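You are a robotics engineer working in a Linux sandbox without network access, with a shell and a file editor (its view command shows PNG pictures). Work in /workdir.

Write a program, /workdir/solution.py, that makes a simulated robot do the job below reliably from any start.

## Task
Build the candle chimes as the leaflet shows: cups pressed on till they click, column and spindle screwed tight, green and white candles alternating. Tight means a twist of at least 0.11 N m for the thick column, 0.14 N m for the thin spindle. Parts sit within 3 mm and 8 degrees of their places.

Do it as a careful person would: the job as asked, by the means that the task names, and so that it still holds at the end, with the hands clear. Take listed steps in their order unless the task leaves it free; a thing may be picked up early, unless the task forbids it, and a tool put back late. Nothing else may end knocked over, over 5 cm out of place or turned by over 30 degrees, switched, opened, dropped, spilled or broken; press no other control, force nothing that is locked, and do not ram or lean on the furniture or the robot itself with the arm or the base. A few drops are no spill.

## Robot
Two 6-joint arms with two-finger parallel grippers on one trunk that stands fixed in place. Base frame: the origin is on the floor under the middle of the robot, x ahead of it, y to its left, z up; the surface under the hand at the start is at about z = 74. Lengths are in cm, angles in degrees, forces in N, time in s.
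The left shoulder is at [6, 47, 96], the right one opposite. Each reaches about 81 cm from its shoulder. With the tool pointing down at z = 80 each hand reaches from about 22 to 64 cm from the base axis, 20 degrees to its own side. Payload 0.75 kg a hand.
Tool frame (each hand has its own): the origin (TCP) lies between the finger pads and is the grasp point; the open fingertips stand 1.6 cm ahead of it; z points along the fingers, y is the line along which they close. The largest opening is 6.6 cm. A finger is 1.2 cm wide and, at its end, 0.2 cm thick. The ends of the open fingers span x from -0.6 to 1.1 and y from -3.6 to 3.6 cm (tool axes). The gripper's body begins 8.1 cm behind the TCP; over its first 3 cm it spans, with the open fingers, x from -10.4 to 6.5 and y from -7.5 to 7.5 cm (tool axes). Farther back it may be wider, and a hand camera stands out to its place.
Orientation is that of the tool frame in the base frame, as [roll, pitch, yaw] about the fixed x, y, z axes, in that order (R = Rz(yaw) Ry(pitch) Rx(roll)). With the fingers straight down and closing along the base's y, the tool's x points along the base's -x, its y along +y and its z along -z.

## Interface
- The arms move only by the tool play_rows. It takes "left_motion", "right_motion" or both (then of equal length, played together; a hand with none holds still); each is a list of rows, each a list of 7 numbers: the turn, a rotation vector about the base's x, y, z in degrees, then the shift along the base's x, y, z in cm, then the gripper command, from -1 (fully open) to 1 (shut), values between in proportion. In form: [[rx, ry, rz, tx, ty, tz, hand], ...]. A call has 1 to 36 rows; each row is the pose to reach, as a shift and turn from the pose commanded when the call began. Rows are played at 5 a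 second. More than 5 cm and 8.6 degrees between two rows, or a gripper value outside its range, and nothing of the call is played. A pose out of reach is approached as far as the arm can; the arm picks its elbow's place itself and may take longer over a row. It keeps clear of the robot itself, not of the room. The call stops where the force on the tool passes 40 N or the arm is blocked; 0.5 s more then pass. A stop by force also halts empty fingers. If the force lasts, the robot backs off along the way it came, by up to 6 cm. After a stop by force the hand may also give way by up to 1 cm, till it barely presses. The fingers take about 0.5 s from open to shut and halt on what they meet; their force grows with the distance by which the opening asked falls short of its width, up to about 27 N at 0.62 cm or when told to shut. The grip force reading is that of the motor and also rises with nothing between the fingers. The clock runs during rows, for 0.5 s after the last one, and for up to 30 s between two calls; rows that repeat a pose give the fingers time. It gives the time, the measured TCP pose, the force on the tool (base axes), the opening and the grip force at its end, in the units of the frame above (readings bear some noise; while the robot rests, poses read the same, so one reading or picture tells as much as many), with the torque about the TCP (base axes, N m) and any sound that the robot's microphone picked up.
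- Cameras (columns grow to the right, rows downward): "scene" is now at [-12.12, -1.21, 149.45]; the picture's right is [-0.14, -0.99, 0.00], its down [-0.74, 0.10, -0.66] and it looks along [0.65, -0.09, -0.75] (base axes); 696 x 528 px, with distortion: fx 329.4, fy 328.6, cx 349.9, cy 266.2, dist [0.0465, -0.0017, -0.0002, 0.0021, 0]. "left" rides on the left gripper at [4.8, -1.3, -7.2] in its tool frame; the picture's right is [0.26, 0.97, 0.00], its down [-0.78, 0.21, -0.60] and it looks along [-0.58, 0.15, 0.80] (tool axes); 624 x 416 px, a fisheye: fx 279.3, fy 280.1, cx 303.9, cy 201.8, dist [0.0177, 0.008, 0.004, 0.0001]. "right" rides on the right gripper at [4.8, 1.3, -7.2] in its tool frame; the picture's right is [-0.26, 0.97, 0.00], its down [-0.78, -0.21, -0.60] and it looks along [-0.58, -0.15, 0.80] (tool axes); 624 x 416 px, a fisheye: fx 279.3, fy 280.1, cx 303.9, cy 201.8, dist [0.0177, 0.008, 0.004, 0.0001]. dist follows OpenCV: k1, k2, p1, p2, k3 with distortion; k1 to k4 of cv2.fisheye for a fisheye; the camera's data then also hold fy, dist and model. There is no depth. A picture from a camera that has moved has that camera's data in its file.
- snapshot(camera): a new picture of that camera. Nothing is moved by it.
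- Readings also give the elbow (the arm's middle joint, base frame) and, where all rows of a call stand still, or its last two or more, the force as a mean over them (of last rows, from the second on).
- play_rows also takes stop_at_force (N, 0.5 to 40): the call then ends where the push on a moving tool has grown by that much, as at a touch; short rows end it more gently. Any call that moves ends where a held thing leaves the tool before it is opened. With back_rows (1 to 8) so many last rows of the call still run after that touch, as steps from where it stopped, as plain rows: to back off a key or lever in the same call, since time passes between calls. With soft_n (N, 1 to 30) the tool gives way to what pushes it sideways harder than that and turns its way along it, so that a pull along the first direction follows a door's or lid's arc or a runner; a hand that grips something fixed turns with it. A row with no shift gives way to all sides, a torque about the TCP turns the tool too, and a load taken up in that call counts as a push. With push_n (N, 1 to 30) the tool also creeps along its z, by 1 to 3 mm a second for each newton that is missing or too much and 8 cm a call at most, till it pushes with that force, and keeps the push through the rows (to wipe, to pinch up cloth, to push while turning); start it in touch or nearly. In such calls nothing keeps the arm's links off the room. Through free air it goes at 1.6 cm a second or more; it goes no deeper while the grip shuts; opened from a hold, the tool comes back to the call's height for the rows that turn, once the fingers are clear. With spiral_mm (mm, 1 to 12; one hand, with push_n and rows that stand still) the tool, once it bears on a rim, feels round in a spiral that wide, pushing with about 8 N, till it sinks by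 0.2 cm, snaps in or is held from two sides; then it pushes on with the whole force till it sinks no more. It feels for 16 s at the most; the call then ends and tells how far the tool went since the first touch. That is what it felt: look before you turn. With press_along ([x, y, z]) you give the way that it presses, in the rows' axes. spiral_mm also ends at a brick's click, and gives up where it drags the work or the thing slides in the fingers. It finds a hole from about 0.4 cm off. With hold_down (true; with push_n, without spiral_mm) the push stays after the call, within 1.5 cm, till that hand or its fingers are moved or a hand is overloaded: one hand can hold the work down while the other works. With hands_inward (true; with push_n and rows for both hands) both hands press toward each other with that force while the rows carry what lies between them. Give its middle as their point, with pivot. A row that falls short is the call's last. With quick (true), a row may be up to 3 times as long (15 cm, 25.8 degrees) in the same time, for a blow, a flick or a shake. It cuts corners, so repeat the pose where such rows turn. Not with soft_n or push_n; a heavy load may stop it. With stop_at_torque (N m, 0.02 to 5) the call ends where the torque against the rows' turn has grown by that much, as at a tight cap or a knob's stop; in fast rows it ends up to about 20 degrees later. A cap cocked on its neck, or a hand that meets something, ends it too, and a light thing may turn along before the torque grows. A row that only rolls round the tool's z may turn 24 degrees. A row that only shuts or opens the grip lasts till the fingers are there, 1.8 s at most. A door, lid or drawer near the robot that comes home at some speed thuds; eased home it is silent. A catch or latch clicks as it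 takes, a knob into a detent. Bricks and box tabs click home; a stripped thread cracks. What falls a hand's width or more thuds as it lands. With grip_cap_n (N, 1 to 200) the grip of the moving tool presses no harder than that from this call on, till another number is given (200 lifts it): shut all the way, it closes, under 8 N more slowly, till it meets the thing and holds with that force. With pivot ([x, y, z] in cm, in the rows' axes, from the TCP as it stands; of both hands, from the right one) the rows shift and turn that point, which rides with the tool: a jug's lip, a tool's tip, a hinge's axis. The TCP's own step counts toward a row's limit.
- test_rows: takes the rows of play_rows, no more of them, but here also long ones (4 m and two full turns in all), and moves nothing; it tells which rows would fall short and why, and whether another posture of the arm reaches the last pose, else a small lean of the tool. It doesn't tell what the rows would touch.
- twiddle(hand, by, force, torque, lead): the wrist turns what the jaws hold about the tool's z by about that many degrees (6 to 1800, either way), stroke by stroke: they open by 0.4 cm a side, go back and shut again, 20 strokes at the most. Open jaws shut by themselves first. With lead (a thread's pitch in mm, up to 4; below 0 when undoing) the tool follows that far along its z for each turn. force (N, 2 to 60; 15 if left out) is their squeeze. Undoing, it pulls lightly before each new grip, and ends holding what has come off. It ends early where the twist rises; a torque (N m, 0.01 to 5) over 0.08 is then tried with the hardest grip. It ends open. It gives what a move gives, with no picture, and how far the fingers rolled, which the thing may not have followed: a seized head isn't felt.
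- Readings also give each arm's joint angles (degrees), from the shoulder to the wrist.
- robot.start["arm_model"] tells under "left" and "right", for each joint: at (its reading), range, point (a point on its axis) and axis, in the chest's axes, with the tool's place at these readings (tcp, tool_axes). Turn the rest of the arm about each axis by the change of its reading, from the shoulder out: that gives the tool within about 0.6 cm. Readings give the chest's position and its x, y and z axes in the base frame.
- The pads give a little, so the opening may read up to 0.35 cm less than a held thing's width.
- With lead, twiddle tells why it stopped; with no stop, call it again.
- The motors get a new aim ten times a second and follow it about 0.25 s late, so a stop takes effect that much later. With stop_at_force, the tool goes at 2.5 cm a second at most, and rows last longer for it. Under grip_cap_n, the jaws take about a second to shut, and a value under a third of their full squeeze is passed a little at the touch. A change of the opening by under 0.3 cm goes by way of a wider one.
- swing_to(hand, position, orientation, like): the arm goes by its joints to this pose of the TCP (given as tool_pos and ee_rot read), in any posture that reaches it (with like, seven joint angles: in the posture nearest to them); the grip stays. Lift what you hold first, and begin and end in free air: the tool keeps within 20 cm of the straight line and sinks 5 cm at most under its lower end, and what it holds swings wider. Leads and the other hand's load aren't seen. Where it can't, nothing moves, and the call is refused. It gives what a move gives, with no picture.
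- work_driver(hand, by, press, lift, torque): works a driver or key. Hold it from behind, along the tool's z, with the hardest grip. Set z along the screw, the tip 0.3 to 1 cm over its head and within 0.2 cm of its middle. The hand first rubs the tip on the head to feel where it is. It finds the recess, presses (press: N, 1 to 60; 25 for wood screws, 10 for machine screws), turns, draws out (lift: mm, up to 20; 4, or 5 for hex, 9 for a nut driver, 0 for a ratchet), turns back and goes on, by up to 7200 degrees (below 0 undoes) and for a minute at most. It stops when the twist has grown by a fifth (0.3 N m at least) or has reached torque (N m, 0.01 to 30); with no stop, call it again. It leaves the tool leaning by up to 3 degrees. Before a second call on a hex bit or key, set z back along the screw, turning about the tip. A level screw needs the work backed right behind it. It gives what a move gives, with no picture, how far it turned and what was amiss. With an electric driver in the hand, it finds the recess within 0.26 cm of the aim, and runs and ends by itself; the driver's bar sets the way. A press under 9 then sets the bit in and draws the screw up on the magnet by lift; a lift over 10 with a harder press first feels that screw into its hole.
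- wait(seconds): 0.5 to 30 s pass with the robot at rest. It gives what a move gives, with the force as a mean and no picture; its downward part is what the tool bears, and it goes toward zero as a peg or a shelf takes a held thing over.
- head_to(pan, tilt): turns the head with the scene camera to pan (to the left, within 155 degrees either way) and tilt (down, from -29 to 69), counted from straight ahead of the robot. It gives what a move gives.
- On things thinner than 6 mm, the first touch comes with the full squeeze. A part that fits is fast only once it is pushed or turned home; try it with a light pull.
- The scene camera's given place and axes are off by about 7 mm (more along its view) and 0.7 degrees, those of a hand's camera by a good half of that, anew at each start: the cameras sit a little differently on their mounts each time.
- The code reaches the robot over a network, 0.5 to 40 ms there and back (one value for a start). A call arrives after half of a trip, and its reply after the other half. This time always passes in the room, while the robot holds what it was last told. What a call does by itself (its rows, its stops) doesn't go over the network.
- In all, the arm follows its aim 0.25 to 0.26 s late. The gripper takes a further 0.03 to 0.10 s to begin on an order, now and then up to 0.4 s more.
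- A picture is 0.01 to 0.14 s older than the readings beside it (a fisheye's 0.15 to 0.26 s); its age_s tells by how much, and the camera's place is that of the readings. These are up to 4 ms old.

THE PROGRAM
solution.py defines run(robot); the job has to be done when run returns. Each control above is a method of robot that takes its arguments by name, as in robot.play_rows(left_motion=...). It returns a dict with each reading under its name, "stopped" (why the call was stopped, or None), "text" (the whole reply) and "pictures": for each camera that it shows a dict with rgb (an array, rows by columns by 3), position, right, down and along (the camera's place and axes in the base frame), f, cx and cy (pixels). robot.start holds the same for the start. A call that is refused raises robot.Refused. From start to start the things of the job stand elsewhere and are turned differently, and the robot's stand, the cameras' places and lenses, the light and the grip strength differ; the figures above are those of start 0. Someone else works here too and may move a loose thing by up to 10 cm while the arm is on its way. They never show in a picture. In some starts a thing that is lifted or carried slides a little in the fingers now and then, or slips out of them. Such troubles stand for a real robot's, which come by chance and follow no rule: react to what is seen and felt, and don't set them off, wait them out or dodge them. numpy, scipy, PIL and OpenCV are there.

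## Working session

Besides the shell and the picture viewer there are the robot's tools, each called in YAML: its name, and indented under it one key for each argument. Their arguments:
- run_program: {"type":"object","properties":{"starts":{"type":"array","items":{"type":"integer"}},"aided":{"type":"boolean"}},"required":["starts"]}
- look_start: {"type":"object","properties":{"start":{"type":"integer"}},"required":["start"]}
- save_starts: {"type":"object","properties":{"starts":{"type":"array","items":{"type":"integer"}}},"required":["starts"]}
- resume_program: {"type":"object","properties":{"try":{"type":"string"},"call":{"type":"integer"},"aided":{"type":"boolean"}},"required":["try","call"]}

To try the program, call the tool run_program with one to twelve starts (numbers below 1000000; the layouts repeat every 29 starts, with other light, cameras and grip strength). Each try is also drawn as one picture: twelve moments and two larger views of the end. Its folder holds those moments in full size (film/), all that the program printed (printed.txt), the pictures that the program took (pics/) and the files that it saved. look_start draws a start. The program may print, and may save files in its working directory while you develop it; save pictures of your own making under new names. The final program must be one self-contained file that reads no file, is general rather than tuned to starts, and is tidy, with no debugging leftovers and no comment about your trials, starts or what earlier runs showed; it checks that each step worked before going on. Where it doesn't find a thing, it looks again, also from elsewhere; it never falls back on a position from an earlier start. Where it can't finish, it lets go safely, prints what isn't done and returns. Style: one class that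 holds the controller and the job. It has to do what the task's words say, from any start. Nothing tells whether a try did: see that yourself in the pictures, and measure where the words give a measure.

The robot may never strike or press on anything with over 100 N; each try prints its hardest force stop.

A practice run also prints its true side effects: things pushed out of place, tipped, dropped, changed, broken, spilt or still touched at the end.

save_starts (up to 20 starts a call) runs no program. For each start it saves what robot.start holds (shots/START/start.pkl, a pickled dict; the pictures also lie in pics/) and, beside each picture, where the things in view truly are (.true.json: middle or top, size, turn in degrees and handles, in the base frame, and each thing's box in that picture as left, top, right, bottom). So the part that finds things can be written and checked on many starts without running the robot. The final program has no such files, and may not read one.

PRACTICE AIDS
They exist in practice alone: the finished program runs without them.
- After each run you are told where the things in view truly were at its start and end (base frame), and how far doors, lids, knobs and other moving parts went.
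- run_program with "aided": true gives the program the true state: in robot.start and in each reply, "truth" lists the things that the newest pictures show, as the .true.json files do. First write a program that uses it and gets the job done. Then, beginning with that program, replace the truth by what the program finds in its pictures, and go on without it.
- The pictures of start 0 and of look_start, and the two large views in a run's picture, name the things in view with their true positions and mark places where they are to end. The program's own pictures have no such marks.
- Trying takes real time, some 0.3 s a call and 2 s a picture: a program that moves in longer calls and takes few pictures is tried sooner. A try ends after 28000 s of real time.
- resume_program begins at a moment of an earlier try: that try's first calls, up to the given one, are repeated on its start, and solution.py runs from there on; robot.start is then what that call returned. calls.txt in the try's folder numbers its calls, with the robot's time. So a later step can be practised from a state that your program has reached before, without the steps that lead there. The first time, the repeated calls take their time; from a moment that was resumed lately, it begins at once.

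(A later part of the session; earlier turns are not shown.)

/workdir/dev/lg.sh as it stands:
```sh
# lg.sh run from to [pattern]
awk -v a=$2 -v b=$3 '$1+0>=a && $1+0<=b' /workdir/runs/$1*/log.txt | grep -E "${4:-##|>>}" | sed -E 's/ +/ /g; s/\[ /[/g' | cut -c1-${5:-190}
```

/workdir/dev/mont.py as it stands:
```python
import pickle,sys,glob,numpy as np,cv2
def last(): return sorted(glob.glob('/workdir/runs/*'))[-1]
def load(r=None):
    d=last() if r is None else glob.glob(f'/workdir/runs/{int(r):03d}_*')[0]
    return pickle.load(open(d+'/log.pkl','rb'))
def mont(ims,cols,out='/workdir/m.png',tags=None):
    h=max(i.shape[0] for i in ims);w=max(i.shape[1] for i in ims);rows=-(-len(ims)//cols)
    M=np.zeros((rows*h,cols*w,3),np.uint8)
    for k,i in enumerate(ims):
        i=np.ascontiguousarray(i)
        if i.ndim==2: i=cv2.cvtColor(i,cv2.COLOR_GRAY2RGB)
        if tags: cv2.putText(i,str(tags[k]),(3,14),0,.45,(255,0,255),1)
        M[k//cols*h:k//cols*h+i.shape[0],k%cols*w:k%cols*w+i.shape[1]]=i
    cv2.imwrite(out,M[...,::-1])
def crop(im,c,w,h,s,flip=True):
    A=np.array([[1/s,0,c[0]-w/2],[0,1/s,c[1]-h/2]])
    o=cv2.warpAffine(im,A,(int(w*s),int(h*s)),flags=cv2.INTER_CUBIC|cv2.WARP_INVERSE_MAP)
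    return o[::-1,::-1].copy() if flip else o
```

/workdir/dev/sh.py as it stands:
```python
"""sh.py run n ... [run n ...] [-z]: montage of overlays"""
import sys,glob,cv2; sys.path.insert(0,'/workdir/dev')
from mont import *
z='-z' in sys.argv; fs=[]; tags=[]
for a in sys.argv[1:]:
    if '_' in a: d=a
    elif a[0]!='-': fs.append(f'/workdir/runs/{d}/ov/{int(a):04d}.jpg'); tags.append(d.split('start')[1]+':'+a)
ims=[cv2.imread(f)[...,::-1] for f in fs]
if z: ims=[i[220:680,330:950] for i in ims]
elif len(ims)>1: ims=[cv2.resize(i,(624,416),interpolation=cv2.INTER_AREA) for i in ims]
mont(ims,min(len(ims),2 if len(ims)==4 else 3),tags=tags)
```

run_program:
  starts: [42,43,44,46,50,51,52,53,55,56,57]
  aided: true

```text
start 42: the program ran to its end; ended at 1216 s after 722 calls; force stops 0; side effects: none; picture: runs/040_start42/film.png
truly, at the start (base frame, cm): chimes foot middle [54.2, -5.2, 75.1], turned 17.0 degrees; green chime candle middle [56.9, 31.2, 77.6], turned -93.0 degrees; white chime candle middle [56.7, 26.2, 77.6], turned -93.0 degrees; green chime candle middle [56.4, 21.2, 77.6], turned -93.0 degrees; white chime candle middle [56.2, 16.2, 77.6], turned -93.0 degrees; bell bar middle [31.0, -6.6, 74.9], turned -100.0 degrees; bell middle [58.2, -18.8, 75.3], turned 3.0 degrees; bell middle [37.4, -33.1, 75.3], turned 18.0 degrees; fan wheel middle [42.8, -49.3, 75.7], turned -102.0 degrees; clover striker middle [55.6, -29.3, 79.0], turned -102.0 degrees; clover striker middle [54.3, -35.2, 79.0], turned -102.0 degrees; candle cup middle [37.3, -11.2, 75.4], turned 127.0 degrees; candle cup middle [43.8, 13.0, 75.4], turned -81.0 degrees; candle cup middle [37.2, 27.7, 75.4], turned 138.0 degrees; candle cup middle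 [40.6, -4.6, 75.4], turned 91.0 degrees; thick column middle [38.4, 19.7, 77.8], turned 125.0 degrees
truly, at the end (base frame, cm): chimes foot middle [33.0, 2.3, 75.1], turned 16.0 degrees; green chime candle middle [28.4, 4.8, 79.2], turned -119.0 degrees; white chime candle middle [35.5, 6.9, 79.2], turned 47.0 degrees; green chime candle middle [37.6, -0.3, 79.2], turned 152.0 degrees; white chime candle middle [30.4, -2.3, 79.2], turned -73.0 degrees; bell bar middle [33.0, 2.3, 82.5], turned -71.0 degrees; bell middle [34.5, -1.9, 83.6], turned 113.0 degrees; bell middle [31.6, 6.6, 83.6], turned 50.0 degrees; fan wheel middle [33.4, 17.6, 75.7], turned 43.0 degrees; clover striker middle [55.6, -29.3, 79.0], turned -102.0 degrees; clover striker middle [54.3, -35.2, 79.0], turned -102.0 degrees; candle cup middle [30.5, -2.3, 76.2], turned 144.0 degrees; candle cup middle [37.6, -0.2, 76.2], turned -71.0 degrees; candle cup middle [28.4, 4.8, 76.2], turned 106.0 degrees; candle cup middle [35.5, 6.9, 76.2], turned -52.0 degrees; thick column middle [33.0, 2.3, 79.2], turned -42.0 degrees
172 column 1 has not gone onto its seat.
245 bar 1 has shifted.
249 bar 1 is not where it was.
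550 wheel 1 has not gone onto its seat.
559 wheel 1 has not gone onto its seat.
719 Cannot go on: too many mishaps.
722 Not done: striker 1, striker 2.
529:candle 722:clear_hands [0.32, 0.41] cpu 211

start 43: the program ran to its end; ended at 983 s after 568 calls; force stops 0; side effects: none; picture: runs/040_start43/film.png
truly, at the start (base frame, cm): chimes foot middle [45.1, -2.2, 75.1], turned -164.0 degrees; green chime candle middle [60.0, 34.4, 77.6], turned -105.0 degrees; white chime candle middle [58.7, 29.6, 77.6], turned -105.0 degrees; green chime candle middle [57.4, 24.8, 77.6], turned -105.0 degrees; white chime candle middle [56.1, 19.9, 77.6], turned -105.0 degrees; bell bar middle [33.3, -26.3, 75.6], turned -154.0 degrees; bell middle [30.7, -18.5, 75.3], turned -116.0 degrees; bell middle [30.4, -7.4, 75.3], turned -126.0 degrees; fan wheel middle [63.7, -39.7, 75.7], turned -96.0 degrees; clover striker middle [54.5, -20.5, 79.0], turned -80.0 degrees; clover striker middle [55.5, -26.5, 79.0], turned -80.0 degrees; candle cup middle [37.4, 15.9, 75.4], turned 175.0 degrees; candle cup middle [58.8, -1.8, 75.4], turned -74.0 degrees; candle cup middle [40.3, 28.3, 75.4], turned 67.0 degrees; candle cup middle [30.1, 33.5, 75.4], turned -73.0 degrees; thick column middle [49.3, 33.2, 77.8], turned -109.0 degrees
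truly, at the end (base frame, cm): chimes foot middle [32.3, 3.9, 75.1], turned -168.0 degrees; green chime candle middle [27.9, 6.6, 79.2], turned -48.0 degrees; white chime candle middle [35.2, 8.2, 79.2], turned 102.0 degrees; green chime candle middle [36.7, 1.0, 79.2], turned 132.0 degrees; white chime candle middle [29.5, -0.6, 79.2], turned -92.0 degrees; bell bar middle [32.4, 4.0, 82.5], turned 105.0 degrees; bell middle [33.6, -0.3, 83.6], turned -71.0 degrees; bell middle [31.2, 8.2, 83.6], turned -103.0 degrees; fan wheel middle [32.3, 3.8, 90.3], turned 17.0 degrees; clover striker middle [38.9, 5.9, 87.8], turned 62.0 degrees; clover striker middle [25.6, 1.9, 87.8], turned 106.0 degrees; candle cup middle [29.5, -0.6, 76.2], turned 156.0 degrees; candle cup middle [27.9, 6.7, 76.2], turned 20.0 degrees; candle cup middle [35.1, 8.3, 76.2], turned -106.0 degrees; thick column middle [32.3, 3.9, 79.2], turned 18.0 degrees; thin spindle middle [32.3, 3.9, 86.5], turned 64.0 degrees
101 cup 2 has shifted.
105 cup 2 is not where it was.
338 bell 1 has left the fingers.
568 The chimes are built.
565:striker 568:clear_hands [0.25, 0.27] cpu 117

start 44: the program ran to its end; ended at 992 s after 587 calls; force stops 0; side effects: none; picture: runs/040_start44/film.png
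truly, at the start (base frame, cm): chimes foot middle [50.7, -1.3, 75.1], turned -18.0 degrees; green chime candle middle [53.3, 29.9, 77.6], turned -80.0 degrees; white chime candle middle [54.2, 25.0, 77.6], turned -80.0 degrees; green chime candle middle [55.1, 20.1, 77.6], turned -80.0 degrees; white chime candle middle [56.0, 15.2, 77.6], turned -80.0 degrees; bell bar middle [45.5, -43.8, 74.9], turned -113.0 degrees; bell middle [30.4, -21.4, 75.3], turned 152.0 degrees; bell middle [55.8, -37.5, 75.3], turned -14.0 degrees; fan wheel middle [32.4, -43.5, 75.7], turned 177.0 degrees; clover striker middle [46.4, -17.1, 79.0], turned -73.0 degrees; clover striker middle [48.1, -22.9, 79.0], turned -73.0 degrees; candle cup middle [30.0, -27.8, 75.4], turned -110.0 degrees; candle cup middle [37.3, 17.5, 75.4], turned 177.0 degrees; candle cup middle [31.0, -2.8, 75.4], turned 177.0 degrees; candle cup middle [33.8, 25.5, 75.4], turned 62.0 degrees; thick column middle [37.2, 7.6, 77.8], turned -29.0 degrees
truly, at the end (base frame, cm): chimes foot middle [30.6, 0.8, 75.1], turned -22.0 degrees; green chime candle middle [35.5, 2.9, 79.2], turned 87.0 degrees; white chime candle middle [28.6, 5.7, 79.2], turned -110.0 degrees; green chime candle middle [25.8, -1.2, 79.2], turned -52.0 degrees; white chime candle middle [32.7, -4.0, 79.2], turned -51.0 degrees; bell bar middle [30.7, 0.7, 82.5], turned -20.0 degrees; bell middle [35.0, -0.8, 83.6], turned 131.0 degrees; bell middle [26.5, 2.3, 83.6], turned 10.0 degrees; fan wheel middle [30.6, 0.9, 90.3], turned 68.0 degrees; clover striker middle [33.1, 7.1, 87.5], turned 39.0 degrees; clover striker middle [26.2, -8.3, 74.8], turned -122.0 degrees; candle cup middle [28.6, 5.6, 76.2], turned -58.0 degrees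; candle cup middle [25.8, -1.2, 76.2], turned 48.0 degrees; candle cup middle [32.7, -4.0, 76.2], turned 107.0 degrees; candle cup middle [35.4, 2.9, 76.2], turned 63.0 degrees; thick column middle [30.6, 0.8, 79.2], turned 102.0 degrees
112 cup 3 is not where it was.
448 candle 3 has not gone onto its seat.
547 striker 1 has not gone onto its seat.
558 striker 1 has not gone onto its seat.
584 Cannot go on: no hand can bring striker 1 to its seat.
587 Not done: striker 1.
573:striker 587:clear_hands [0.27, 0.42] cpu 141

start 46: the program ran to its end; ended at 978 s after 581 calls; force stops 1, the hardest at 49 N; side effects: none; picture: runs/040_start46/film.png
truly, at the start (base frame, cm): chimes foot middle [43.4, -4.6, 75.1], turned -98.0 degrees; green chime candle middle [48.5, 33.7, 77.6], turned -112.0 degrees; white chime candle middle [46.7, 29.1, 77.6], turned -112.0 degrees; green chime candle middle [44.8, 24.5, 77.6], turned -112.0 degrees; white chime candle middle [43.0, 19.8, 77.6], turned -112.0 degrees; bell bar middle [31.1, -35.9, 74.9], turned 103.0 degrees; bell middle [45.9, -31.4, 75.3], turned -83.0 degrees; bell middle [58.1, -6.6, 75.3], turned -127.0 degrees; fan wheel middle [45.9, -51.0, 75.7], turned 174.0 degrees; clover striker middle [51.4, -18.7, 79.0], turned -75.0 degrees; clover striker middle [52.9, -24.6, 79.0], turned -75.0 degrees; candle cup middle [26.6, -9.9, 75.4], turned 107.0 degrees; candle cup middle [57.1, 0.3, 75.4], turned -152.0 degrees; candle cup middle [24.7, 17.8, 75.4], turned 126.0 degrees; candle cup middle [33.6, 11.7, 75.4], turned 38.0 degrees; thick column middle [54.5, 35.1, 77.8], turned -167.0 degrees
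truly, at the end (base frame, cm): chimes foot middle [30.4, 1.6, 75.1], turned -100.0 degrees; green chime candle middle [27.4, 5.8, 79.2], turned 49.0 degrees; white chime candle middle [34.6, 4.6, 79.2], turned 35.0 degrees; green chime candle middle [33.4, -2.6, 79.2], turned 21.0 degrees; white chime candle middle [26.1, -1.5, 79.2], turned 20.0 degrees; bell bar middle [30.4, 1.5, 82.5], turned 83.0 degrees; bell middle [30.9, 6.1, 83.6], turned 141.0 degrees; bell middle [29.9, -2.9, 83.6], turned -75.0 degrees; fan wheel middle [30.4, 1.6, 90.3], turned -8.0 degrees; clover striker middle [23.6, 2.5, 87.8], turned -97.0 degrees; clover striker middle [37.3, 0.7, 87.8], turned -97.0 degrees; candle cup middle [33.5, -2.7, 76.2], turned 100.0 degrees; candle cup middle [27.4, 5.9, 76.2], turned -44.0 degrees; candle cup middle [34.7, 4.6, 76.2], turned 132.0 degrees; candle cup middle [26.2, -1.4, 76.2], turned 28.0 degrees; thick column middle [30.4, 1.6, 79.2], turned 60.0 degrees
485 candle 3 has not gone onto its seat.
581 The chimes are built.
578:striker 581:clear_hands [0.26, 0.33] cpu 128

start 50: the program ran to its end; ended at 708 s after 400 calls; force stops 0; side effects: none; picture: runs/040_start50/film.png
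truly, at the start (base frame, cm): chimes foot middle [44.0, -17.6, 75.1], turned 62.0 degrees; green chime candle middle [42.6, 11.6, 77.6], turned -82.0 degrees; white chime candle middle [43.3, 6.6, 77.6], turned -82.0 degrees; green chime candle middle [44.0, 1.7, 77.6], turned -82.0 degrees; white chime candle middle [44.7, -3.3, 77.6], turned -82.0 degrees; bell bar middle [27.0, -41.9, 75.6], turned 159.0 degrees; bell middle [28.5, -56.6, 75.3], turned -89.0 degrees; bell middle [28.3, -50.1, 75.3], turned -19.0 degrees; fan wheel middle [55.8, -57.2, 75.7], turned -20.0 degrees; clover striker middle [50.0, -34.2, 79.0], turned -106.0 degrees; clover striker middle [48.3, -40.1, 79.0], turned -106.0 degrees; candle cup middle [28.8, 23.3, 75.4], turned -95.0 degrees; candle cup middle [53.1, -0.9, 75.4], turned 45.0 degrees; candle cup middle [21.9, -11.6, 75.4], turned 71.0 degrees; candle cup middle [25.8, 4.3, 75.4], turned -91.0 degrees; thick column middle [37.0, 24.6, 77.8], turned -86.0 degrees
truly, at the end (base frame, cm): chimes foot middle [30.5, 1.3, 75.1], turned 64.0 degrees; green chime candle middle [42.6, 11.6, 77.6], turned -82.0 degrees; white chime candle middle [43.3, 6.6, 77.6], turned -82.0 degrees; green chime candle middle [44.0, 1.7, 77.6], turned -82.0 degrees; white chime candle middle [44.7, -3.3, 77.6], turned -82.0 degrees; bell bar middle [30.5, 1.2, 82.5], turned 158.0 degrees; bell middle [34.7, -0.5, 83.6], turned 69.0 degrees; bell middle [20.1, -52.1, 75.3], turned -26.0 degrees; fan wheel middle [55.8, -57.2, 75.7], turned -20.0 degrees; clover striker middle [50.0, -34.2, 79.0], turned -106.0 degrees; clover striker middle [48.3, -40.1, 79.0], turned -106.0 degrees; candle cup middle [25.6, -0.5, 76.2], turned 164.0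 degrees; candle cup middle [35.5, 3.0, 76.2], turned -78.0 degrees; candle cup middle [28.8, 6.2, 76.2], turned 4.0 degrees; candle cup middle [32.3, -3.7, 76.2], turned -101.0 degrees; thick column middle [30.5, 1.3, 79.2], turned 147.0 degrees
356 bell 2 is not where it was.
397 Cannot go on: no hand can bring bell 2 to its seat.
400 Not done: bell 2, candle 1, candle 2, candle 3, candle 4, wheel 1, str
393:bell 400:clear_hands [0.25, 0.46] cpu 89

start 51: the program ran to its end; ended at 1462 s after 803 calls; force stops 13, the hardest at 42 N; side effects: none; picture: runs/040_start51/film.png
truly, at the start (base frame, cm): chimes foot middle [48.2, -11.4, 75.1], turned -167.0 degrees; green chime candle middle [46.7, 22.0, 77.6], turned -127.0 degrees; white chime candle middle [43.7, 18.0, 77.6], turned -127.0 degrees; green chime candle middle [40.8, 13.9, 77.6], turned -127.0 degrees; white chime candle middle [37.8, 9.9, 77.6], turned -127.0 degrees; bell bar middle [23.0, -40.5, 74.9], turned 99.0 degrees; bell middle [24.1, -22.3, 75.3], turned -111.0 degrees; bell middle [30.8, -44.9, 75.3], turned -11.0 degrees; fan wheel middle [52.4, -50.5, 75.7], turned -173.0 degrees; clover striker middle [57.3, -27.9, 79.0], turned -106.0 degrees; clover striker middle [55.5, -33.8, 79.0], turned -106.0 degrees; candle cup middle [32.7, -0.5, 75.4], turned 122.0 degrees; candle cup middle [62.2, 27.4, 75.4], turned 113.0 degrees; candle cup middle [52.2, 21.0, 75.4], turned -96.0 degrees; candle cup middle [30.9, 22.1, 75.4], turned 41.0 degrees; thick column middle [27.7, 14.7, 77.8], turned -34.0 degrees
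truly, at the end (base frame, cm): chimes foot middle [31.1, 0.4, 75.1], turned -174.0 degrees; green chime candle middle [27.0, 3.7, 79.2], turned 6.0 degrees; white chime candle middle [34.3, 4.4, 79.2], turned 7.0 degrees; green chime candle middle [35.2, -2.9, 79.2], turned 126.0 degrees; white chime candle middle [27.8, -3.6, 79.2], turned -159.0 degrees; bell bar middle [31.0, 0.4, 82.5], turned -80.0 degrees; bell middle [31.8, -4.0, 83.6], turned -147.0 degrees; bell middle [30.2, 4.9, 83.6], turned 178.0 degrees; fan wheel middle [31.1, 0.4, 90.3], turned 8.0 degrees; clover striker middle [37.9, 1.3, 87.8], turned -81.0 degrees; clover striker middle [24.2, -0.6, 87.8], turned -81.0 degrees; candle cup middle [27.8, -3.7, 76.2], turned 138.0 degrees; candle cup middle [34.4, 4.5, 76.2], turned 74.0 degrees; candle cup middle [27.0, 3.7, 76.2], turned -134.0 degrees; candle cup middle [35.2, -2.9, 76.2], turned 17.0 degrees; thick column middle [31.1, 0.4, 79.2], turned -92.0 degrees
218 bar 1 is not where it was.
242 the fingers have missed bar 1.
273 bar 1 has shifted.
283 the fingers have missed bar 1.
302 the fingers have missed bar 1.
803 The chimes are built.
800:striker 803:clear_hands [0.29, 0.24] cpu 247

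start 52: the program ran to its end; ended at 803 s after 425 calls; force stops 0; side effects: none; picture: runs/040_start52/film.png
truly, at the start (base frame, cm): chimes foot middle [25.4, 19.8, 75.1], turned -27.0 degrees; green chime candle middle [50.0, 38.1, 77.6], turned -81.0 degrees; white chime candle middle [50.8, 33.2, 77.6], turned -81.0 degrees; green chime candle middle [51.6, 28.3, 77.6], turned -81.0 degrees; white chime candle middle [52.4, 23.3, 77.6], turned -81.0 degrees; bell bar middle [27.8, -7.7, 74.9], turned 5.0 degrees; bell middle [22.3, -34.5, 75.3], turned 53.0 degrees; bell middle [31.6, -29.0, 75.3], turned 30.0 degrees; fan wheel middle [49.8, -33.9, 75.7], turned -163.0 degrees; clover striker middle [49.0, -5.2, 79.0], turned -72.0 degrees; clover striker middle [50.7, -11.0, 79.0], turned -72.0 degrees; candle cup middle [27.1, 3.0, 75.4], turned 169.0 degrees; candle cup middle [44.0, 36.6, 75.4], turned 149.0 degrees; candle cup middle [24.8, 41.9, 75.4], turned -96.0 degrees; candle cup middle [42.9, 21.3, 75.4], turned -47.0 degrees; thick column middle [21.9, 35.0, 77.8], turned 45.0 degrees
truly, at the end (base frame, cm): chimes foot middle [30.4, 1.9, 75.1], turned -33.0 degrees; green chime candle middle [50.0, 38.1, 77.6], turned -81.0 degrees; white chime candle middle [50.8, 33.2, 77.6], turned -81.0 degrees; green chime candle middle [51.6, 28.3, 77.6], turned -81.0 degrees; white chime candle middle [52.4, 23.3, 77.6], turned -81.0 degrees; bell bar middle [30.3, 1.9, 82.5], turned 150.0 degrees; bell middle [22.3, -34.5, 75.3], turned 53.0 degrees; bell middle [34.2, -0.4, 83.6], turned 0.0 degrees; fan wheel middle [49.8, -33.9, 75.7], turned -163.0 degrees; clover striker middle [49.0, -5.2, 79.0], turned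 -72.0 degrees; clover striker middle [50.7, -11.0, 79.0], turned -72.0 degrees; candle cup middle [29.3, 7.0, 76.2], turned 168.0 degrees; candle cup middle [25.2, 0.8, 76.2], turned 86.0 degrees; candle cup middle [31.5, -3.2, 76.2], turned -65.0 degrees; candle cup middle [35.5, 3.0, 76.2], turned -66.0 degrees; thick column middle [30.4, 1.9, 79.2], turned -44.0 degrees
422 Cannot go on: no hand can bring bell 1 to its seat.
425 Not done: bell 1, candle 1, candle 2, candle 3, candle 4, wheel 1, str
410:bell 425:clear_hands [0.26, 0.27] cpu 99

start 53: the program ran to its end; ended at 1033 s after 582 calls; force stops 0; side effects: none; picture: runs/040_start53/film.png
truly, at the start (base frame, cm): chimes foot middle [52.1, 3.0, 75.1], turned 167.0 degrees; green chime candle middle [55.2, 30.9, 77.6], turned -91.0 degrees; white chime candle middle [55.1, 25.9, 77.6], turned -91.0 degrees; green chime candle middle [55.1, 20.9, 77.6], turned -91.0 degrees; white chime candle middle [55.0, 15.9, 77.6], turned -91.0 degrees; bell bar middle [62.8, -34.6, 74.9], turned -47.0 degrees; bell middle [35.3, -15.6, 75.3], turned 164.0 degrees; bell middle [36.7, -7.3, 75.3], turned 63.0 degrees; fan wheel middle [47.9, -43.9, 75.7], turned -64.0 degrees; clover striker middle [51.7, -20.1, 79.0], turned -54.0 degrees; clover striker middle [55.3, -25.0, 79.0], turned -54.0 degrees; candle cup middle [44.8, 17.2, 75.4], turned -120.0 degrees; candle cup middle [38.3, 28.9, 75.4], turned -69.0 degrees; candle cup middle [35.1, 22.8, 75.4], turned -84.0 degrees; candle cup middle [34.6, 7.6, 75.4], turned 36.0 degrees; thick column middle [58.1, 38.0, 77.8], turned 71.0 degrees
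truly, at the end (base frame, cm): chimes foot middle [33.8, 5.8, 75.1], turned 165.0 degrees; green chime candle middle [55.2, 30.9, 77.6], turned -91.0 degrees; white chime candle middle [55.1, 25.9, 77.6], turned -91.0 degrees; green chime candle middle [55.1, 20.9, 77.6], turned -91.0 degrees; white chime candle middle [55.0, 15.9, 77.6], turned -91.0 degrees; bell bar middle [33.8, 5.7, 82.5], turned 79.0 degrees; bell middle [33.2, -12.1, 75.1], turned 148.0 degrees; bell middle [34.7, 10.2, 83.6], turned 37.0 degrees; fan wheel middle [47.9, -43.9, 75.7], turned -64.0 degrees; clover striker middle [51.7, -20.1, 79.0], turned -54.0 degrees; clover striker middle [55.3, -25.0, 79.0], turned -54.0 degrees; candle cup middle [38.3, 8.5, 76.2], turned -127.0 degrees; candle cup middle [29.2, 3.1, 76.2], turned -98.0 degrees; candle cup middle [31.1, 10.3, 76.2], turned -101.0 degrees; candle cup middle [36.4, 1.3, 76.2], turned 37.0 degrees; thick column middle [33.8, 5.8, 79.2], turned -72.0 degrees
77 cup 1 is not where it was.
394 bell 1 has left the fingers.
420 bell 1 has shifted.
491 bell 1 has shifted.
513 bell 1 is not where it was.
579 Cannot go on: no hand can bring bell 1 to its seat.
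582 Not done: bell 1, candle 1, candle 2, candle 3, candle 4, wheel 1, str
382:bell 582:clear_hands [0.33, 0.27] cpu 162

start 55: the program ran to its end; ended at 1063 s after 630 calls; force stops 0; side effects: none; picture: runs/040_start55/film.png
truly, at the start (base frame, cm): chimes foot middle [52.5, 3.8, 75.1], turned -175.0 degrees; green chime candle middle [57.1, 32.1, 77.6], turned -97.0 degrees; white chime candle middle [56.5, 27.1, 77.6], turned -97.0 degrees; green chime candle middle [55.9, 22.1, 77.6], turned -97.0 degrees; white chime candle middle [55.3, 17.2, 77.6], turned -97.0 degrees; bell bar middle [35.4, -16.2, 76.1], turned -116.0 degrees; bell middle [41.3, -32.6, 75.3], turned -142.0 degrees; bell middle [32.4, 5.9, 75.3], turned 68.0 degrees; fan wheel middle [58.8, -48.5, 75.7], turned -126.0 degrees; clover striker middle [54.6, -24.7, 79.0], turned -75.0 degrees; clover striker middle [56.1, -30.6, 79.0], turned -75.0 degrees; candle cup middle [46.7, 23.5, 75.4], turned 24.0 degrees; candle cup middle [48.6, 33.5, 75.4], turned 153.0 degrees; candle cup middle [53.9, -17.5, 75.4], turned -128.0 degrees; candle cup middle [30.0, 19.5, 75.4], turned 76.0 degrees; thick column middle [62.0, 17.4, 77.8], turned 65.0 degrees
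truly, at the end (base frame, cm): chimes foot middle [34.0, 4.8, 75.1], turned -172.0 degrees; white chime candle middle [30.9, 0.6, 79.2], turned -142.0 degrees; green chime candle middle [29.8, 7.9, 79.2], turned -21.0 degrees; bell bar middle [34.1, 4.7, 82.5], turned -80.0 degrees; bell middle [33.4, 9.1, 83.6], turned -86.0 degrees; bell middle [34.9, 0.3, 83.6], turned 77.0 degrees; fan wheel middle [34.1, 4.8, 90.3], turned 6.0 degrees; clover striker middle [41.0, 5.5, 87.8], turned 97.0 degrees; clover striker middle [27.3, 4.1, 87.8], turned 99.0 degrees; candle cup middle [29.8, 7.9, 76.2], turned 17.0 degrees; candle cup middle [30.9, 0.6, 76.2], turned 112.0 degrees; candle cup middle [38.2, 1.7, 76.2], turned -43.0 degrees; candle cup middle [37.2, 9.0, 76.2], turned 84.0 degrees; thick column middle [34.0, 4.8, 79.2], turned 173.0 degrees; thin spindle middle [34.0, 4.8, 86.5], turned -17.0 degrees; bar rest middle [36.3, -14.4, 74.6], turned -125.0 degrees
97 cup 2 has shifted.
101 cup 2 is not where it was.
596 striker 1 has not gone onto its seat.
606 striker 1 has not gone onto its seat.
630 The chimes are built.
627:striker 630:clear_hands [0.26, 0.25] cpu 155

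start 56: the program ran to its end; ended at 468 s after 218 calls; force stops 0; side effects: none; picture: runs/040_start56/film.png
truly, at the start (base frame, cm): chimes foot middle [55.1, 3.7, 75.1], turned 149.0 degrees; green chime candle middle [52.7, 42.1, 77.6], turned -81.0 degrees; white chime candle middle [53.4, 37.2, 77.6], turned -81.0 degrees; green chime candle middle [54.2, 32.2, 77.6], turned -81.0 degrees; white chime candle middle [54.9, 27.3, 77.6], turned -81.0 degrees; bell bar middle [54.9, -27.6, 74.9], turned 150.0 degrees; bell middle [34.1, -27.7, 75.3], turned -6.0 degrees; bell middle [35.6, -7.7, 75.3], turned 23.0 degrees; fan wheel middle [42.1, -42.3, 75.7], turned 165.0 degrees; clover striker middle [57.3, -14.4, 79.0], turned -86.0 degrees; clover striker middle [57.7, -20.5, 79.0], turned -86.0 degrees; candle cup middle [33.9, 39.1, 75.4], turned -11.0 degrees; candle cup middle [25.6, 7.8, 75.4], turned 170.0 degrees; candle cup middle [32.7, 5.1, 75.4], turned 123.0 degrees; candle cup middle [74.5, 29.4, 75.4], turned 47.0 degrees; thick column middle [46.3, 20.2, 77.8], turned -140.0 degrees
truly, at the end (base frame, cm): chimes foot middle [35.9, 3.3, 75.1], turned 150.0 degrees; green chime candle middle [52.7, 42.1, 77.6], turned -81.0 degrees; white chime candle middle [53.4, 37.2, 77.6], turned -81.0 degrees; green chime candle middle [54.2, 32.2, 77.6], turned -81.0 degrees; white chime candle middle [54.9, 27.3, 77.6], turned -81.0 degrees; bell bar middle [54.9, -27.6, 74.9], turned 150.0 degrees; bell middle [34.1, -27.7, 75.3], turned -6.0 degrees; bell middle [43.6, -28.3, 75.3], turned -22.0 degrees; fan wheel middle [42.1, -42.3, 75.7], turned 165.0 degrees; clover striker middle [57.3, -14.4, 79.0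], turned -86.0 degrees; clover striker middle [57.7, -20.5, 79.0], turned -86.0 degrees; candle cup middle [30.8, 2.0, 76.2], turned -51.0 degrees; candle cup middle [34.5, 8.4, 76.2], turned -174.0 degrees; candle cup middle [40.9, 4.7, 76.2], turned -98.0 degrees; candle cup middle [83.7, 26.6, 75.4], turned -39.0 degrees; thick column middle [46.3, 20.2, 77.8], turned -140.0 degrees
153 the fingers have missed cup 3.
215 Cannot go on: cup 3 is nowhere to be seen.
218 Not done: cup 3, column 1, bar 1, spindle 1, bell 1, bell 2, candle 1,
145:cup 218:clear_hands [] cpu 48

start 57: the program ran to its end; ended at 943 s after 544 calls; force stops 0; side effects: none; picture: runs/040_start57/film.png
truly, at the start (base frame, cm): chimes foot middle [25.8, -4.9, 75.1], turned 35.0 degrees; green chime candle middle [37.4, 32.1, 77.6], turned -65.0 degrees; white chime candle middle [39.6, 27.6, 77.6], turned -65.0 degrees; green chime candle middle [41.7, 23.1, 77.6], turned -65.0 degrees; white chime candle middle [43.9, 18.6, 77.6], turned -65.0 degrees; bell bar middle [33.7, -23.1, 74.9], turned 107.0 degrees; bell middle [28.4, -32.8, 75.3], turned 96.0 degrees; bell middle [31.8, -43.0, 75.3], turned -110.0 degrees; fan wheel middle [49.6, -47.2, 75.7], turned 3.0 degrees; clover striker middle [49.4, -22.0, 79.0], turned -104.0 degrees; clover striker middle [47.8, -27.9, 79.0], turned -104.0 degrees; candle cup middle [47.1, -7.9, 75.4], turned -79.0 degrees; candle cup middle [24.6, 34.5, 75.4], turned -12.0 degrees; candle cup middle [54.5, -3.0, 75.4], turned 109.0 degrees; candle cup middle [28.2, 15.7, 75.4], turned -141.0 degrees; thick column middle [57.7, 11.8, 77.8], turned 40.0 degrees
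truly, at the end (base frame, cm): chimes foot middle [29.9, -0.1, 75.1], turned 32.0 degrees; green chime candle middle [35.0, -1.2, 79.2], turned 46.0 degrees; white chime candle middle [28.7, -5.1, 79.2], turned 107.0 degrees; green chime candle middle [24.8, 1.1, 79.2], turned 167.0 degrees; white chime candle middle [31.1, 5.0, 79.2], turned 91.0 degrees; bell bar middle [29.9, -0.1, 82.5], turned 125.0 degrees; bell middle [32.5, -3.8, 83.6], turned 70.0 degrees; bell middle [27.4, 3.6, 83.6], turned 121.0 degrees; fan wheel middle [30.0, -0.1, 90.3], turned 31.0 degrees; clover striker middle [24.1, -3.6, 87.8], turned -59.0 degrees; clover striker middle [35.9, 3.5, 87.8], turned 122.0 degrees; candle cup middle [24.8, 1.2, 76.2], turned 15.0 degrees; candle cup middle [28.7, -5.1, 76.2], turned 49.0 degrees; candle cup middle [35.0, -1.3, 76.2], turned 112.0 degrees; candle cup middle [31.1, 5.0, 76.2], turned -155.0 degrees; thick column middle [29.9, -0.1, 79.2], turned -51.0 degrees
456 wheel 1 is not where it was.
544 The chimes are built.
541:striker 544:clear_hands [0.28, 0.43] cpu 122
```

```bash
cd /workdir; export OMP_NUM_THREADS=1; sh dev/lg.sh 040_start42 529 610 '##|>>|misfit' 160 | grep -v "lowered False" | head -50; sh dev/lg.sh 040_start42 538 550 'fit.*(wheel|spindle)' 190
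```

```text
529 ## left [0.02 -0. 0.09] candle 4 est [36.05 6.77 79.29] yaw 16.0 lean 0.6 | true [35.5, 6.9, 79.2] 47.0 0 t=901
529 ## take right wheel 1 tilt 20 w 1.7 [5.91 28.72 111.22 -23.16 50.83 126.34] t=901
536 ## taken 1.7 [-0.13 0. -0.12 -0.01 0.05 0. ] t=918
538 ## picked 1.7 [-0.01 -0.09 -0.21 0.01 0. -0.02] t=920
538 ## lower wheel 1 on spindle 1 t=920
541 misfit [0.23 4.25] lean 160 [-8.1, -18.9, -4.8]
543 misfit [0.8 2.72] lean 160 [9.2, 21.2, 1.5]
548 misfit [0.08 2.14] lean 151 [7.1, 7.5, 12.8]
550 misfit [2.33 3.05] lean 150 [-0.3, -0.1, -7.5]
550 ## SAY Trying again: wheel 1 has not gone onto its seat.
550 ## lower wheel 1 on spindle 1 t=944
552 misfit [1.13 4.16] lean 150 [1.4, 3.3, 4.8]
554 misfit [0.12 2.76] lean 150 [12.0, 16.3, -0.4]
557 misfit [1.61 1.64] lean 150 [2.5, 4.8, 8.0]
559 misfit [1.58 3.06] lean 149 [-1.2, -1.4, -8.9]
559 ## SAY Trying again: wheel 1 has not gone onto its seat.
559 ## lower wheel 1 on spindle 1 t=958
561 misfit [0.2 3.65] lean 149 [1.9, 3.8, 2.3]
563 misfit [0.58 2.81] lean 149 [1.5, 3.2, 5.4]
567 misfit [0.16 1.54] lean 149 [3.9, 5.8, 7.9]
569 misfit [1.25 1.4 ] lean 147 [2.8, 4.1, 16.8]
571 misfit [1.34 3.25] lean 147 [-0.7, -2.5, -9.2]
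571 ## SAY Trying again: wheel 1 has not gone onto its seat.
571 ## lower wheel 1 on spindle 1 t=977
573 misfit [0.29 4.06] lean 147 [1.6, 3.3, 5.9]
575 misfit [0.1 2.8] lean 147 [1.3, 3.4, 4.8]
579 misfit [1.17 1.21] lean 145 [2.3, 2.2, 5.3]
581 misfit [1.41 3.3 ] lean 145 [-1.1, -1.0, -8.8]
581 ## SAY Trying again: wheel 1 has not gone onto its seat.
581 ## lower wheel 1 on spindle 1 t=993
583 misfit [0.16 3.97] lean 145 [3.4, 4.0, 5.3]
585 misfit [1.28 2.8 ] lean 145 [2.9, 4.1, 5.0]
588 misfit [1.59 1.36] lean 145 [-1.1, -1.3, 5.2]
590 misfit [1.36 3.19] lean 145 [-1.4, -1.8, -9.6]
590 ## SAY Trying again: wheel 1 has not gone onto its seat.
590 ## lower wheel 1 on spindle 1 t=1008
592 misfit [0.23 4.19] lean 145 [1.4, 1.6, 2.9]
594 misfit [0.15 2.83] lean 145 [2.9, 4.2, 4.9]
596 misfit [0.56 1.19] lean 145 [2.4, 3.7, 5.2]
598 misfit [0.59 3.17] lean 145 [-1.7, -1.3, -8.2]
598 ## SAY Trying again: wheel 1 has not gone onto its seat.
598 ## lower wheel 1 on spindle 1 t=1019
600 misfit [0.18 3.85] lean 145 [3.1, 4.9, 5.0]
602 misfit [0.11 2.77] lean 145 [2.3, 2.9, 4.9]
604 misfit [0.63 1.31] lean 145 [2.7, 2.7, 5.4]
606 misfit [0.65 3.02] lean 145 [-1.9, -0.6, -8.5]
606 ## SAY Trying again: wheel 1 has not gone onto its seat.
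606 ## lower wheel 1 on spindle 1 t=1030
608 misfit [0.02 4.07] lean 145 [0.2, 0.2, 2.6]
610 misfit [0.14 2.97] lean 145 [1.5, 2.9, 5.2]
538 fit ok sc 0.75 sur 0.5 vis 0.71 d 12 [-0.06 0.16 0.05 -0.05 0.04 0.01] wheel 1 est [43.24 -49.27 78.83] yaw 77.4 lean 0.3 | true [42.9, -49.3, 78.8] -102.0 0
541 fit ok sc 0.77 sur 0.0 vis 0.71 d 12 [-0.02 0.05 -0.04 -0.01 0. 0. ] wheel 1 est [33.48 2.32 94.52] yaw -161.2 lean 0.3 | true [33.1, 2.4, 94.4] 19.0 1
541 fit ok sc 0.55 sur 0.6 vis 0.40 d 21 [0.06 -0.05 -0. 0.02 -0.07 -0.02] spindle 1 est [33.5 2.14 86.45] yaw 16.0 lean 0.1
543 fit ok sc 0.79 sur 0.0 vis 0.71 d 12 [-0. 0.01 0. 0. 0. -0. ] wheel 1 est [33.48 2.13 93.03] yaw -160.8 lean 0.1 | true [33.1, 2.2, 93.0] 19.0 0
543 fit BAD sc 0.19 sur 0.4 vis 0.20 d 20 [-0.01 -0.02 -0.06 -0.01 0.03 -0.01] spindle 1 est [33.5 2.14 86.45] yaw 16.6 lean 0.1
543 fit ok sc 0.53 sur 1.3 vis 0.15 d 20 [-0.04 0.04 0.22 0.57 0.5 0.02] spindle 1 est [34.06 2.65 86.45] yaw 52.6 lean 0.1
548 fit ok sc 0.77 sur 0.9 vis 0.72 d 12 [-7.5 5.16 0.43 -0.23 -0.34 0.07] wheel 1 est [34.15 2.8 92.4 ] yaw -124.0 lean 7.9 | true [33.7, 2.9, 92.4] 56.0 8
548 fit BAD sc 0.27 sur 0.6 vis 0.23 d 19 [0.04 0.06 -0.05 -0.09 0.03 0. ] spindle 1 est [34.06 2.65 86.45] yaw 52.6 lean 0.1
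548 fit BAD sc 0.33 sur 5.2 vis 0.23 d 18 [0.03 0.04 0.49 -1.39 -0.82 -0. ] spindle 1 est [34.06 2.65 86.45] yaw 52.6 lean 0.1
550 fit ok sc 0.79 sur 0.0 vis 0.71 d 11 [-0.46 0.36 0.03 -0.01 -0.02 0.01] wheel 1 est [34.12 2.76 93.36] yaw -123.8 lean 8.6 | true [33.7, 2.9, 93.3] 56.0 9
550 fit BAD sc 0.11 sur 0.0 vis 0.19 d 21 [-0.01 -0.01 0.01 -0.01 0. -0. ] spindle 1 est [35.95 3.72 86.45] yaw 57.3 lean 0.1
550 fit BAD sc 0.46 sur 9.5 vis 0.20 d 21 [0.08 0.03 -0.17 -0.46 2.11 -0. ] spindle 1 est [35.95 3.72 86.45] yaw 57.2 lean 0.1
```

```bash
cd /workdir; export OMP_NUM_THREADS=1; sh dev/lg.sh 040_start42 541 543 'fit' 150;  python3 dev/sh.py 040_start42 541 543 548 554
```

```text
541 fit BAD sc 0.32 sur 2.3 vis 0.06 d 29 [0.1 0.02 1.59 -0.01 0.15 -0.01] foot 1 est [33.48 2.17 75.1 ] yaw 16.0 lean 0.0 | true [33.0, 2.3, 75.1] 16
541 fit ok sc 0.77 sur 0.0 vis 0.71 d 12 [-0.02 0.05 -0.04 -0.01 0. 0. ] wheel 1 est [33.48 2.32 94.52] yaw -161.2 lean 0.3 | true [33.1, 2.4, 94.4] 1
541 fit BAD sc 0.24 sur 0.1 vis 0.22 d 22 [0.02 0. -0.27 0.01 0.04 0.01] bar 1 est [33.51 2.22 82.47] yaw 108.7 lean 1.1 | true [33.0, 2.3, 82.5] -71.
541 fit ok sc 0.55 sur 0.6 vis 0.40 d 21 [0.06 -0.05 -0. 0.02 -0.07 -0.02] spindle 1 est [33.5 2.14 86.45] yaw 16.0 lean 0.1
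541 fit BAD sc 0.07 sur 0.0 vis 0.08 d 28 [-0. -0. -0. 0. -0. -0.] column 1 est [33.49 2.14 79.19] yaw 16.0 lean 0.0 | true [33.0, 2.3, 79.2] -42.0 0
541 fit ok sc 0.43 sur 0.2 vis 0.46 d 28 [-0.05 0.09 0.66 -0.06 0.04 0.03] candle 4 est [36.01 6.76 79.31] yaw 16.6 lean 0.7 | true [35.5, 6.9, 79.2] 
541 fit BAD sc 0.32 sur 1.5 vis 0.37 d 21 [0.08 -0. -0.74 0.05 0.04 0.07] bell 1 est [32.06 6.42 83.53] yaw 109.4 lean 0.2 | true [31.6, 6.6, 83.6] 50
541 misfit [0.23 4.25] lean 160 [-8.1, -18.9, -4.8]
543 fit BAD sc 0.17 sur 0.2 vis 0.07 d 28 [0.05 -0.01 0.1 0.01 0.03 -0. ] foot 1 est [33.49 2.13 75.1 ] yaw 16.6 lean 0.0 | true [33.0, 2.3, 75.1] 16.
543 fit ok sc 0.79 sur 0.0 vis 0.71 d 12 [-0. 0.01 0. 0. 0. -0. ] wheel 1 est [33.48 2.13 93.03] yaw -160.8 lean 0.1 | true [33.1, 2.2, 93.0] 19.0 0
543 fit BAD sc 0.33 sur 0.4 vis 0.31 d 20 [0.04 0.01 -0.58 -0. 0.02 0.02] bar 1 est [33.52 2.18 82.47] yaw 109.4 lean 1.1 | true [33.0, 2.3, 82.5] -71
543 fit BAD sc 0.19 sur 0.4 vis 0.20 d 20 [-0.01 -0.02 -0.06 -0.01 0.03 -0.01] spindle 1 est [33.5 2.14 86.45] yaw 16.6 lean 0.1
543 fit BAD sc 0.24 sur 0.0 vis 0.13 d 26 [-0. -0.01 0. 0.01 0. -0. ] column 1 est [33.49 2.14 79.19] yaw 16.6 lean 0.0 | true [33.0, 2.3, 79.2] -42.0
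543 fit ok sc 0.39 sur 0.1 vis 0.68 d 27 [0.06 -0. 0.02 -0.01 -0. -0.01] candle 4 est [36. 6.76 79.3 ] yaw 16.7 lean 0.6 | true [35.5, 6.9, 79.2] 47.0
543 fit ok sc 0.51 sur 0.5 vis 0.70 d 20 [0.03 0.01 -0.75 0.04 0.04 0.04] bell 1 est [32.11 6.44 83.53] yaw 108.7 lean 0.1 | true [31.6, 6.6, 83.6] 50
543 fit BAD sc 0.31 sur 1.2 vis 0.10 d 28 [-0. -0. -4.44 0.61 0.05 0. ] foot 1 est [33.48 2.13 75.1 ] yaw 52.4 lean 0.0 | true [33.0, 2.3, 75.1] 16.0 
543 fit BAD sc 0.22 sur 0.0 vis 0.13 d 26 [-0.01 -0.01 0.03 0.01 -0. -0. ] column 1 est [33.48 2.15 79.19] yaw 52.4 lean 0.0 | true [33.0, 2.3, 79.2] 
543 fit ok sc 0.53 sur 1.3 vis 0.15 d 20 [-0.04 0.04 0.22 0.57 0.5 0.02] spindle 1 est [34.06 2.65 86.45] yaw 52.6 lean 0.1
543 misfit [0.8 2.72] lean 160 [9.2, 21.2, 1.5]
```

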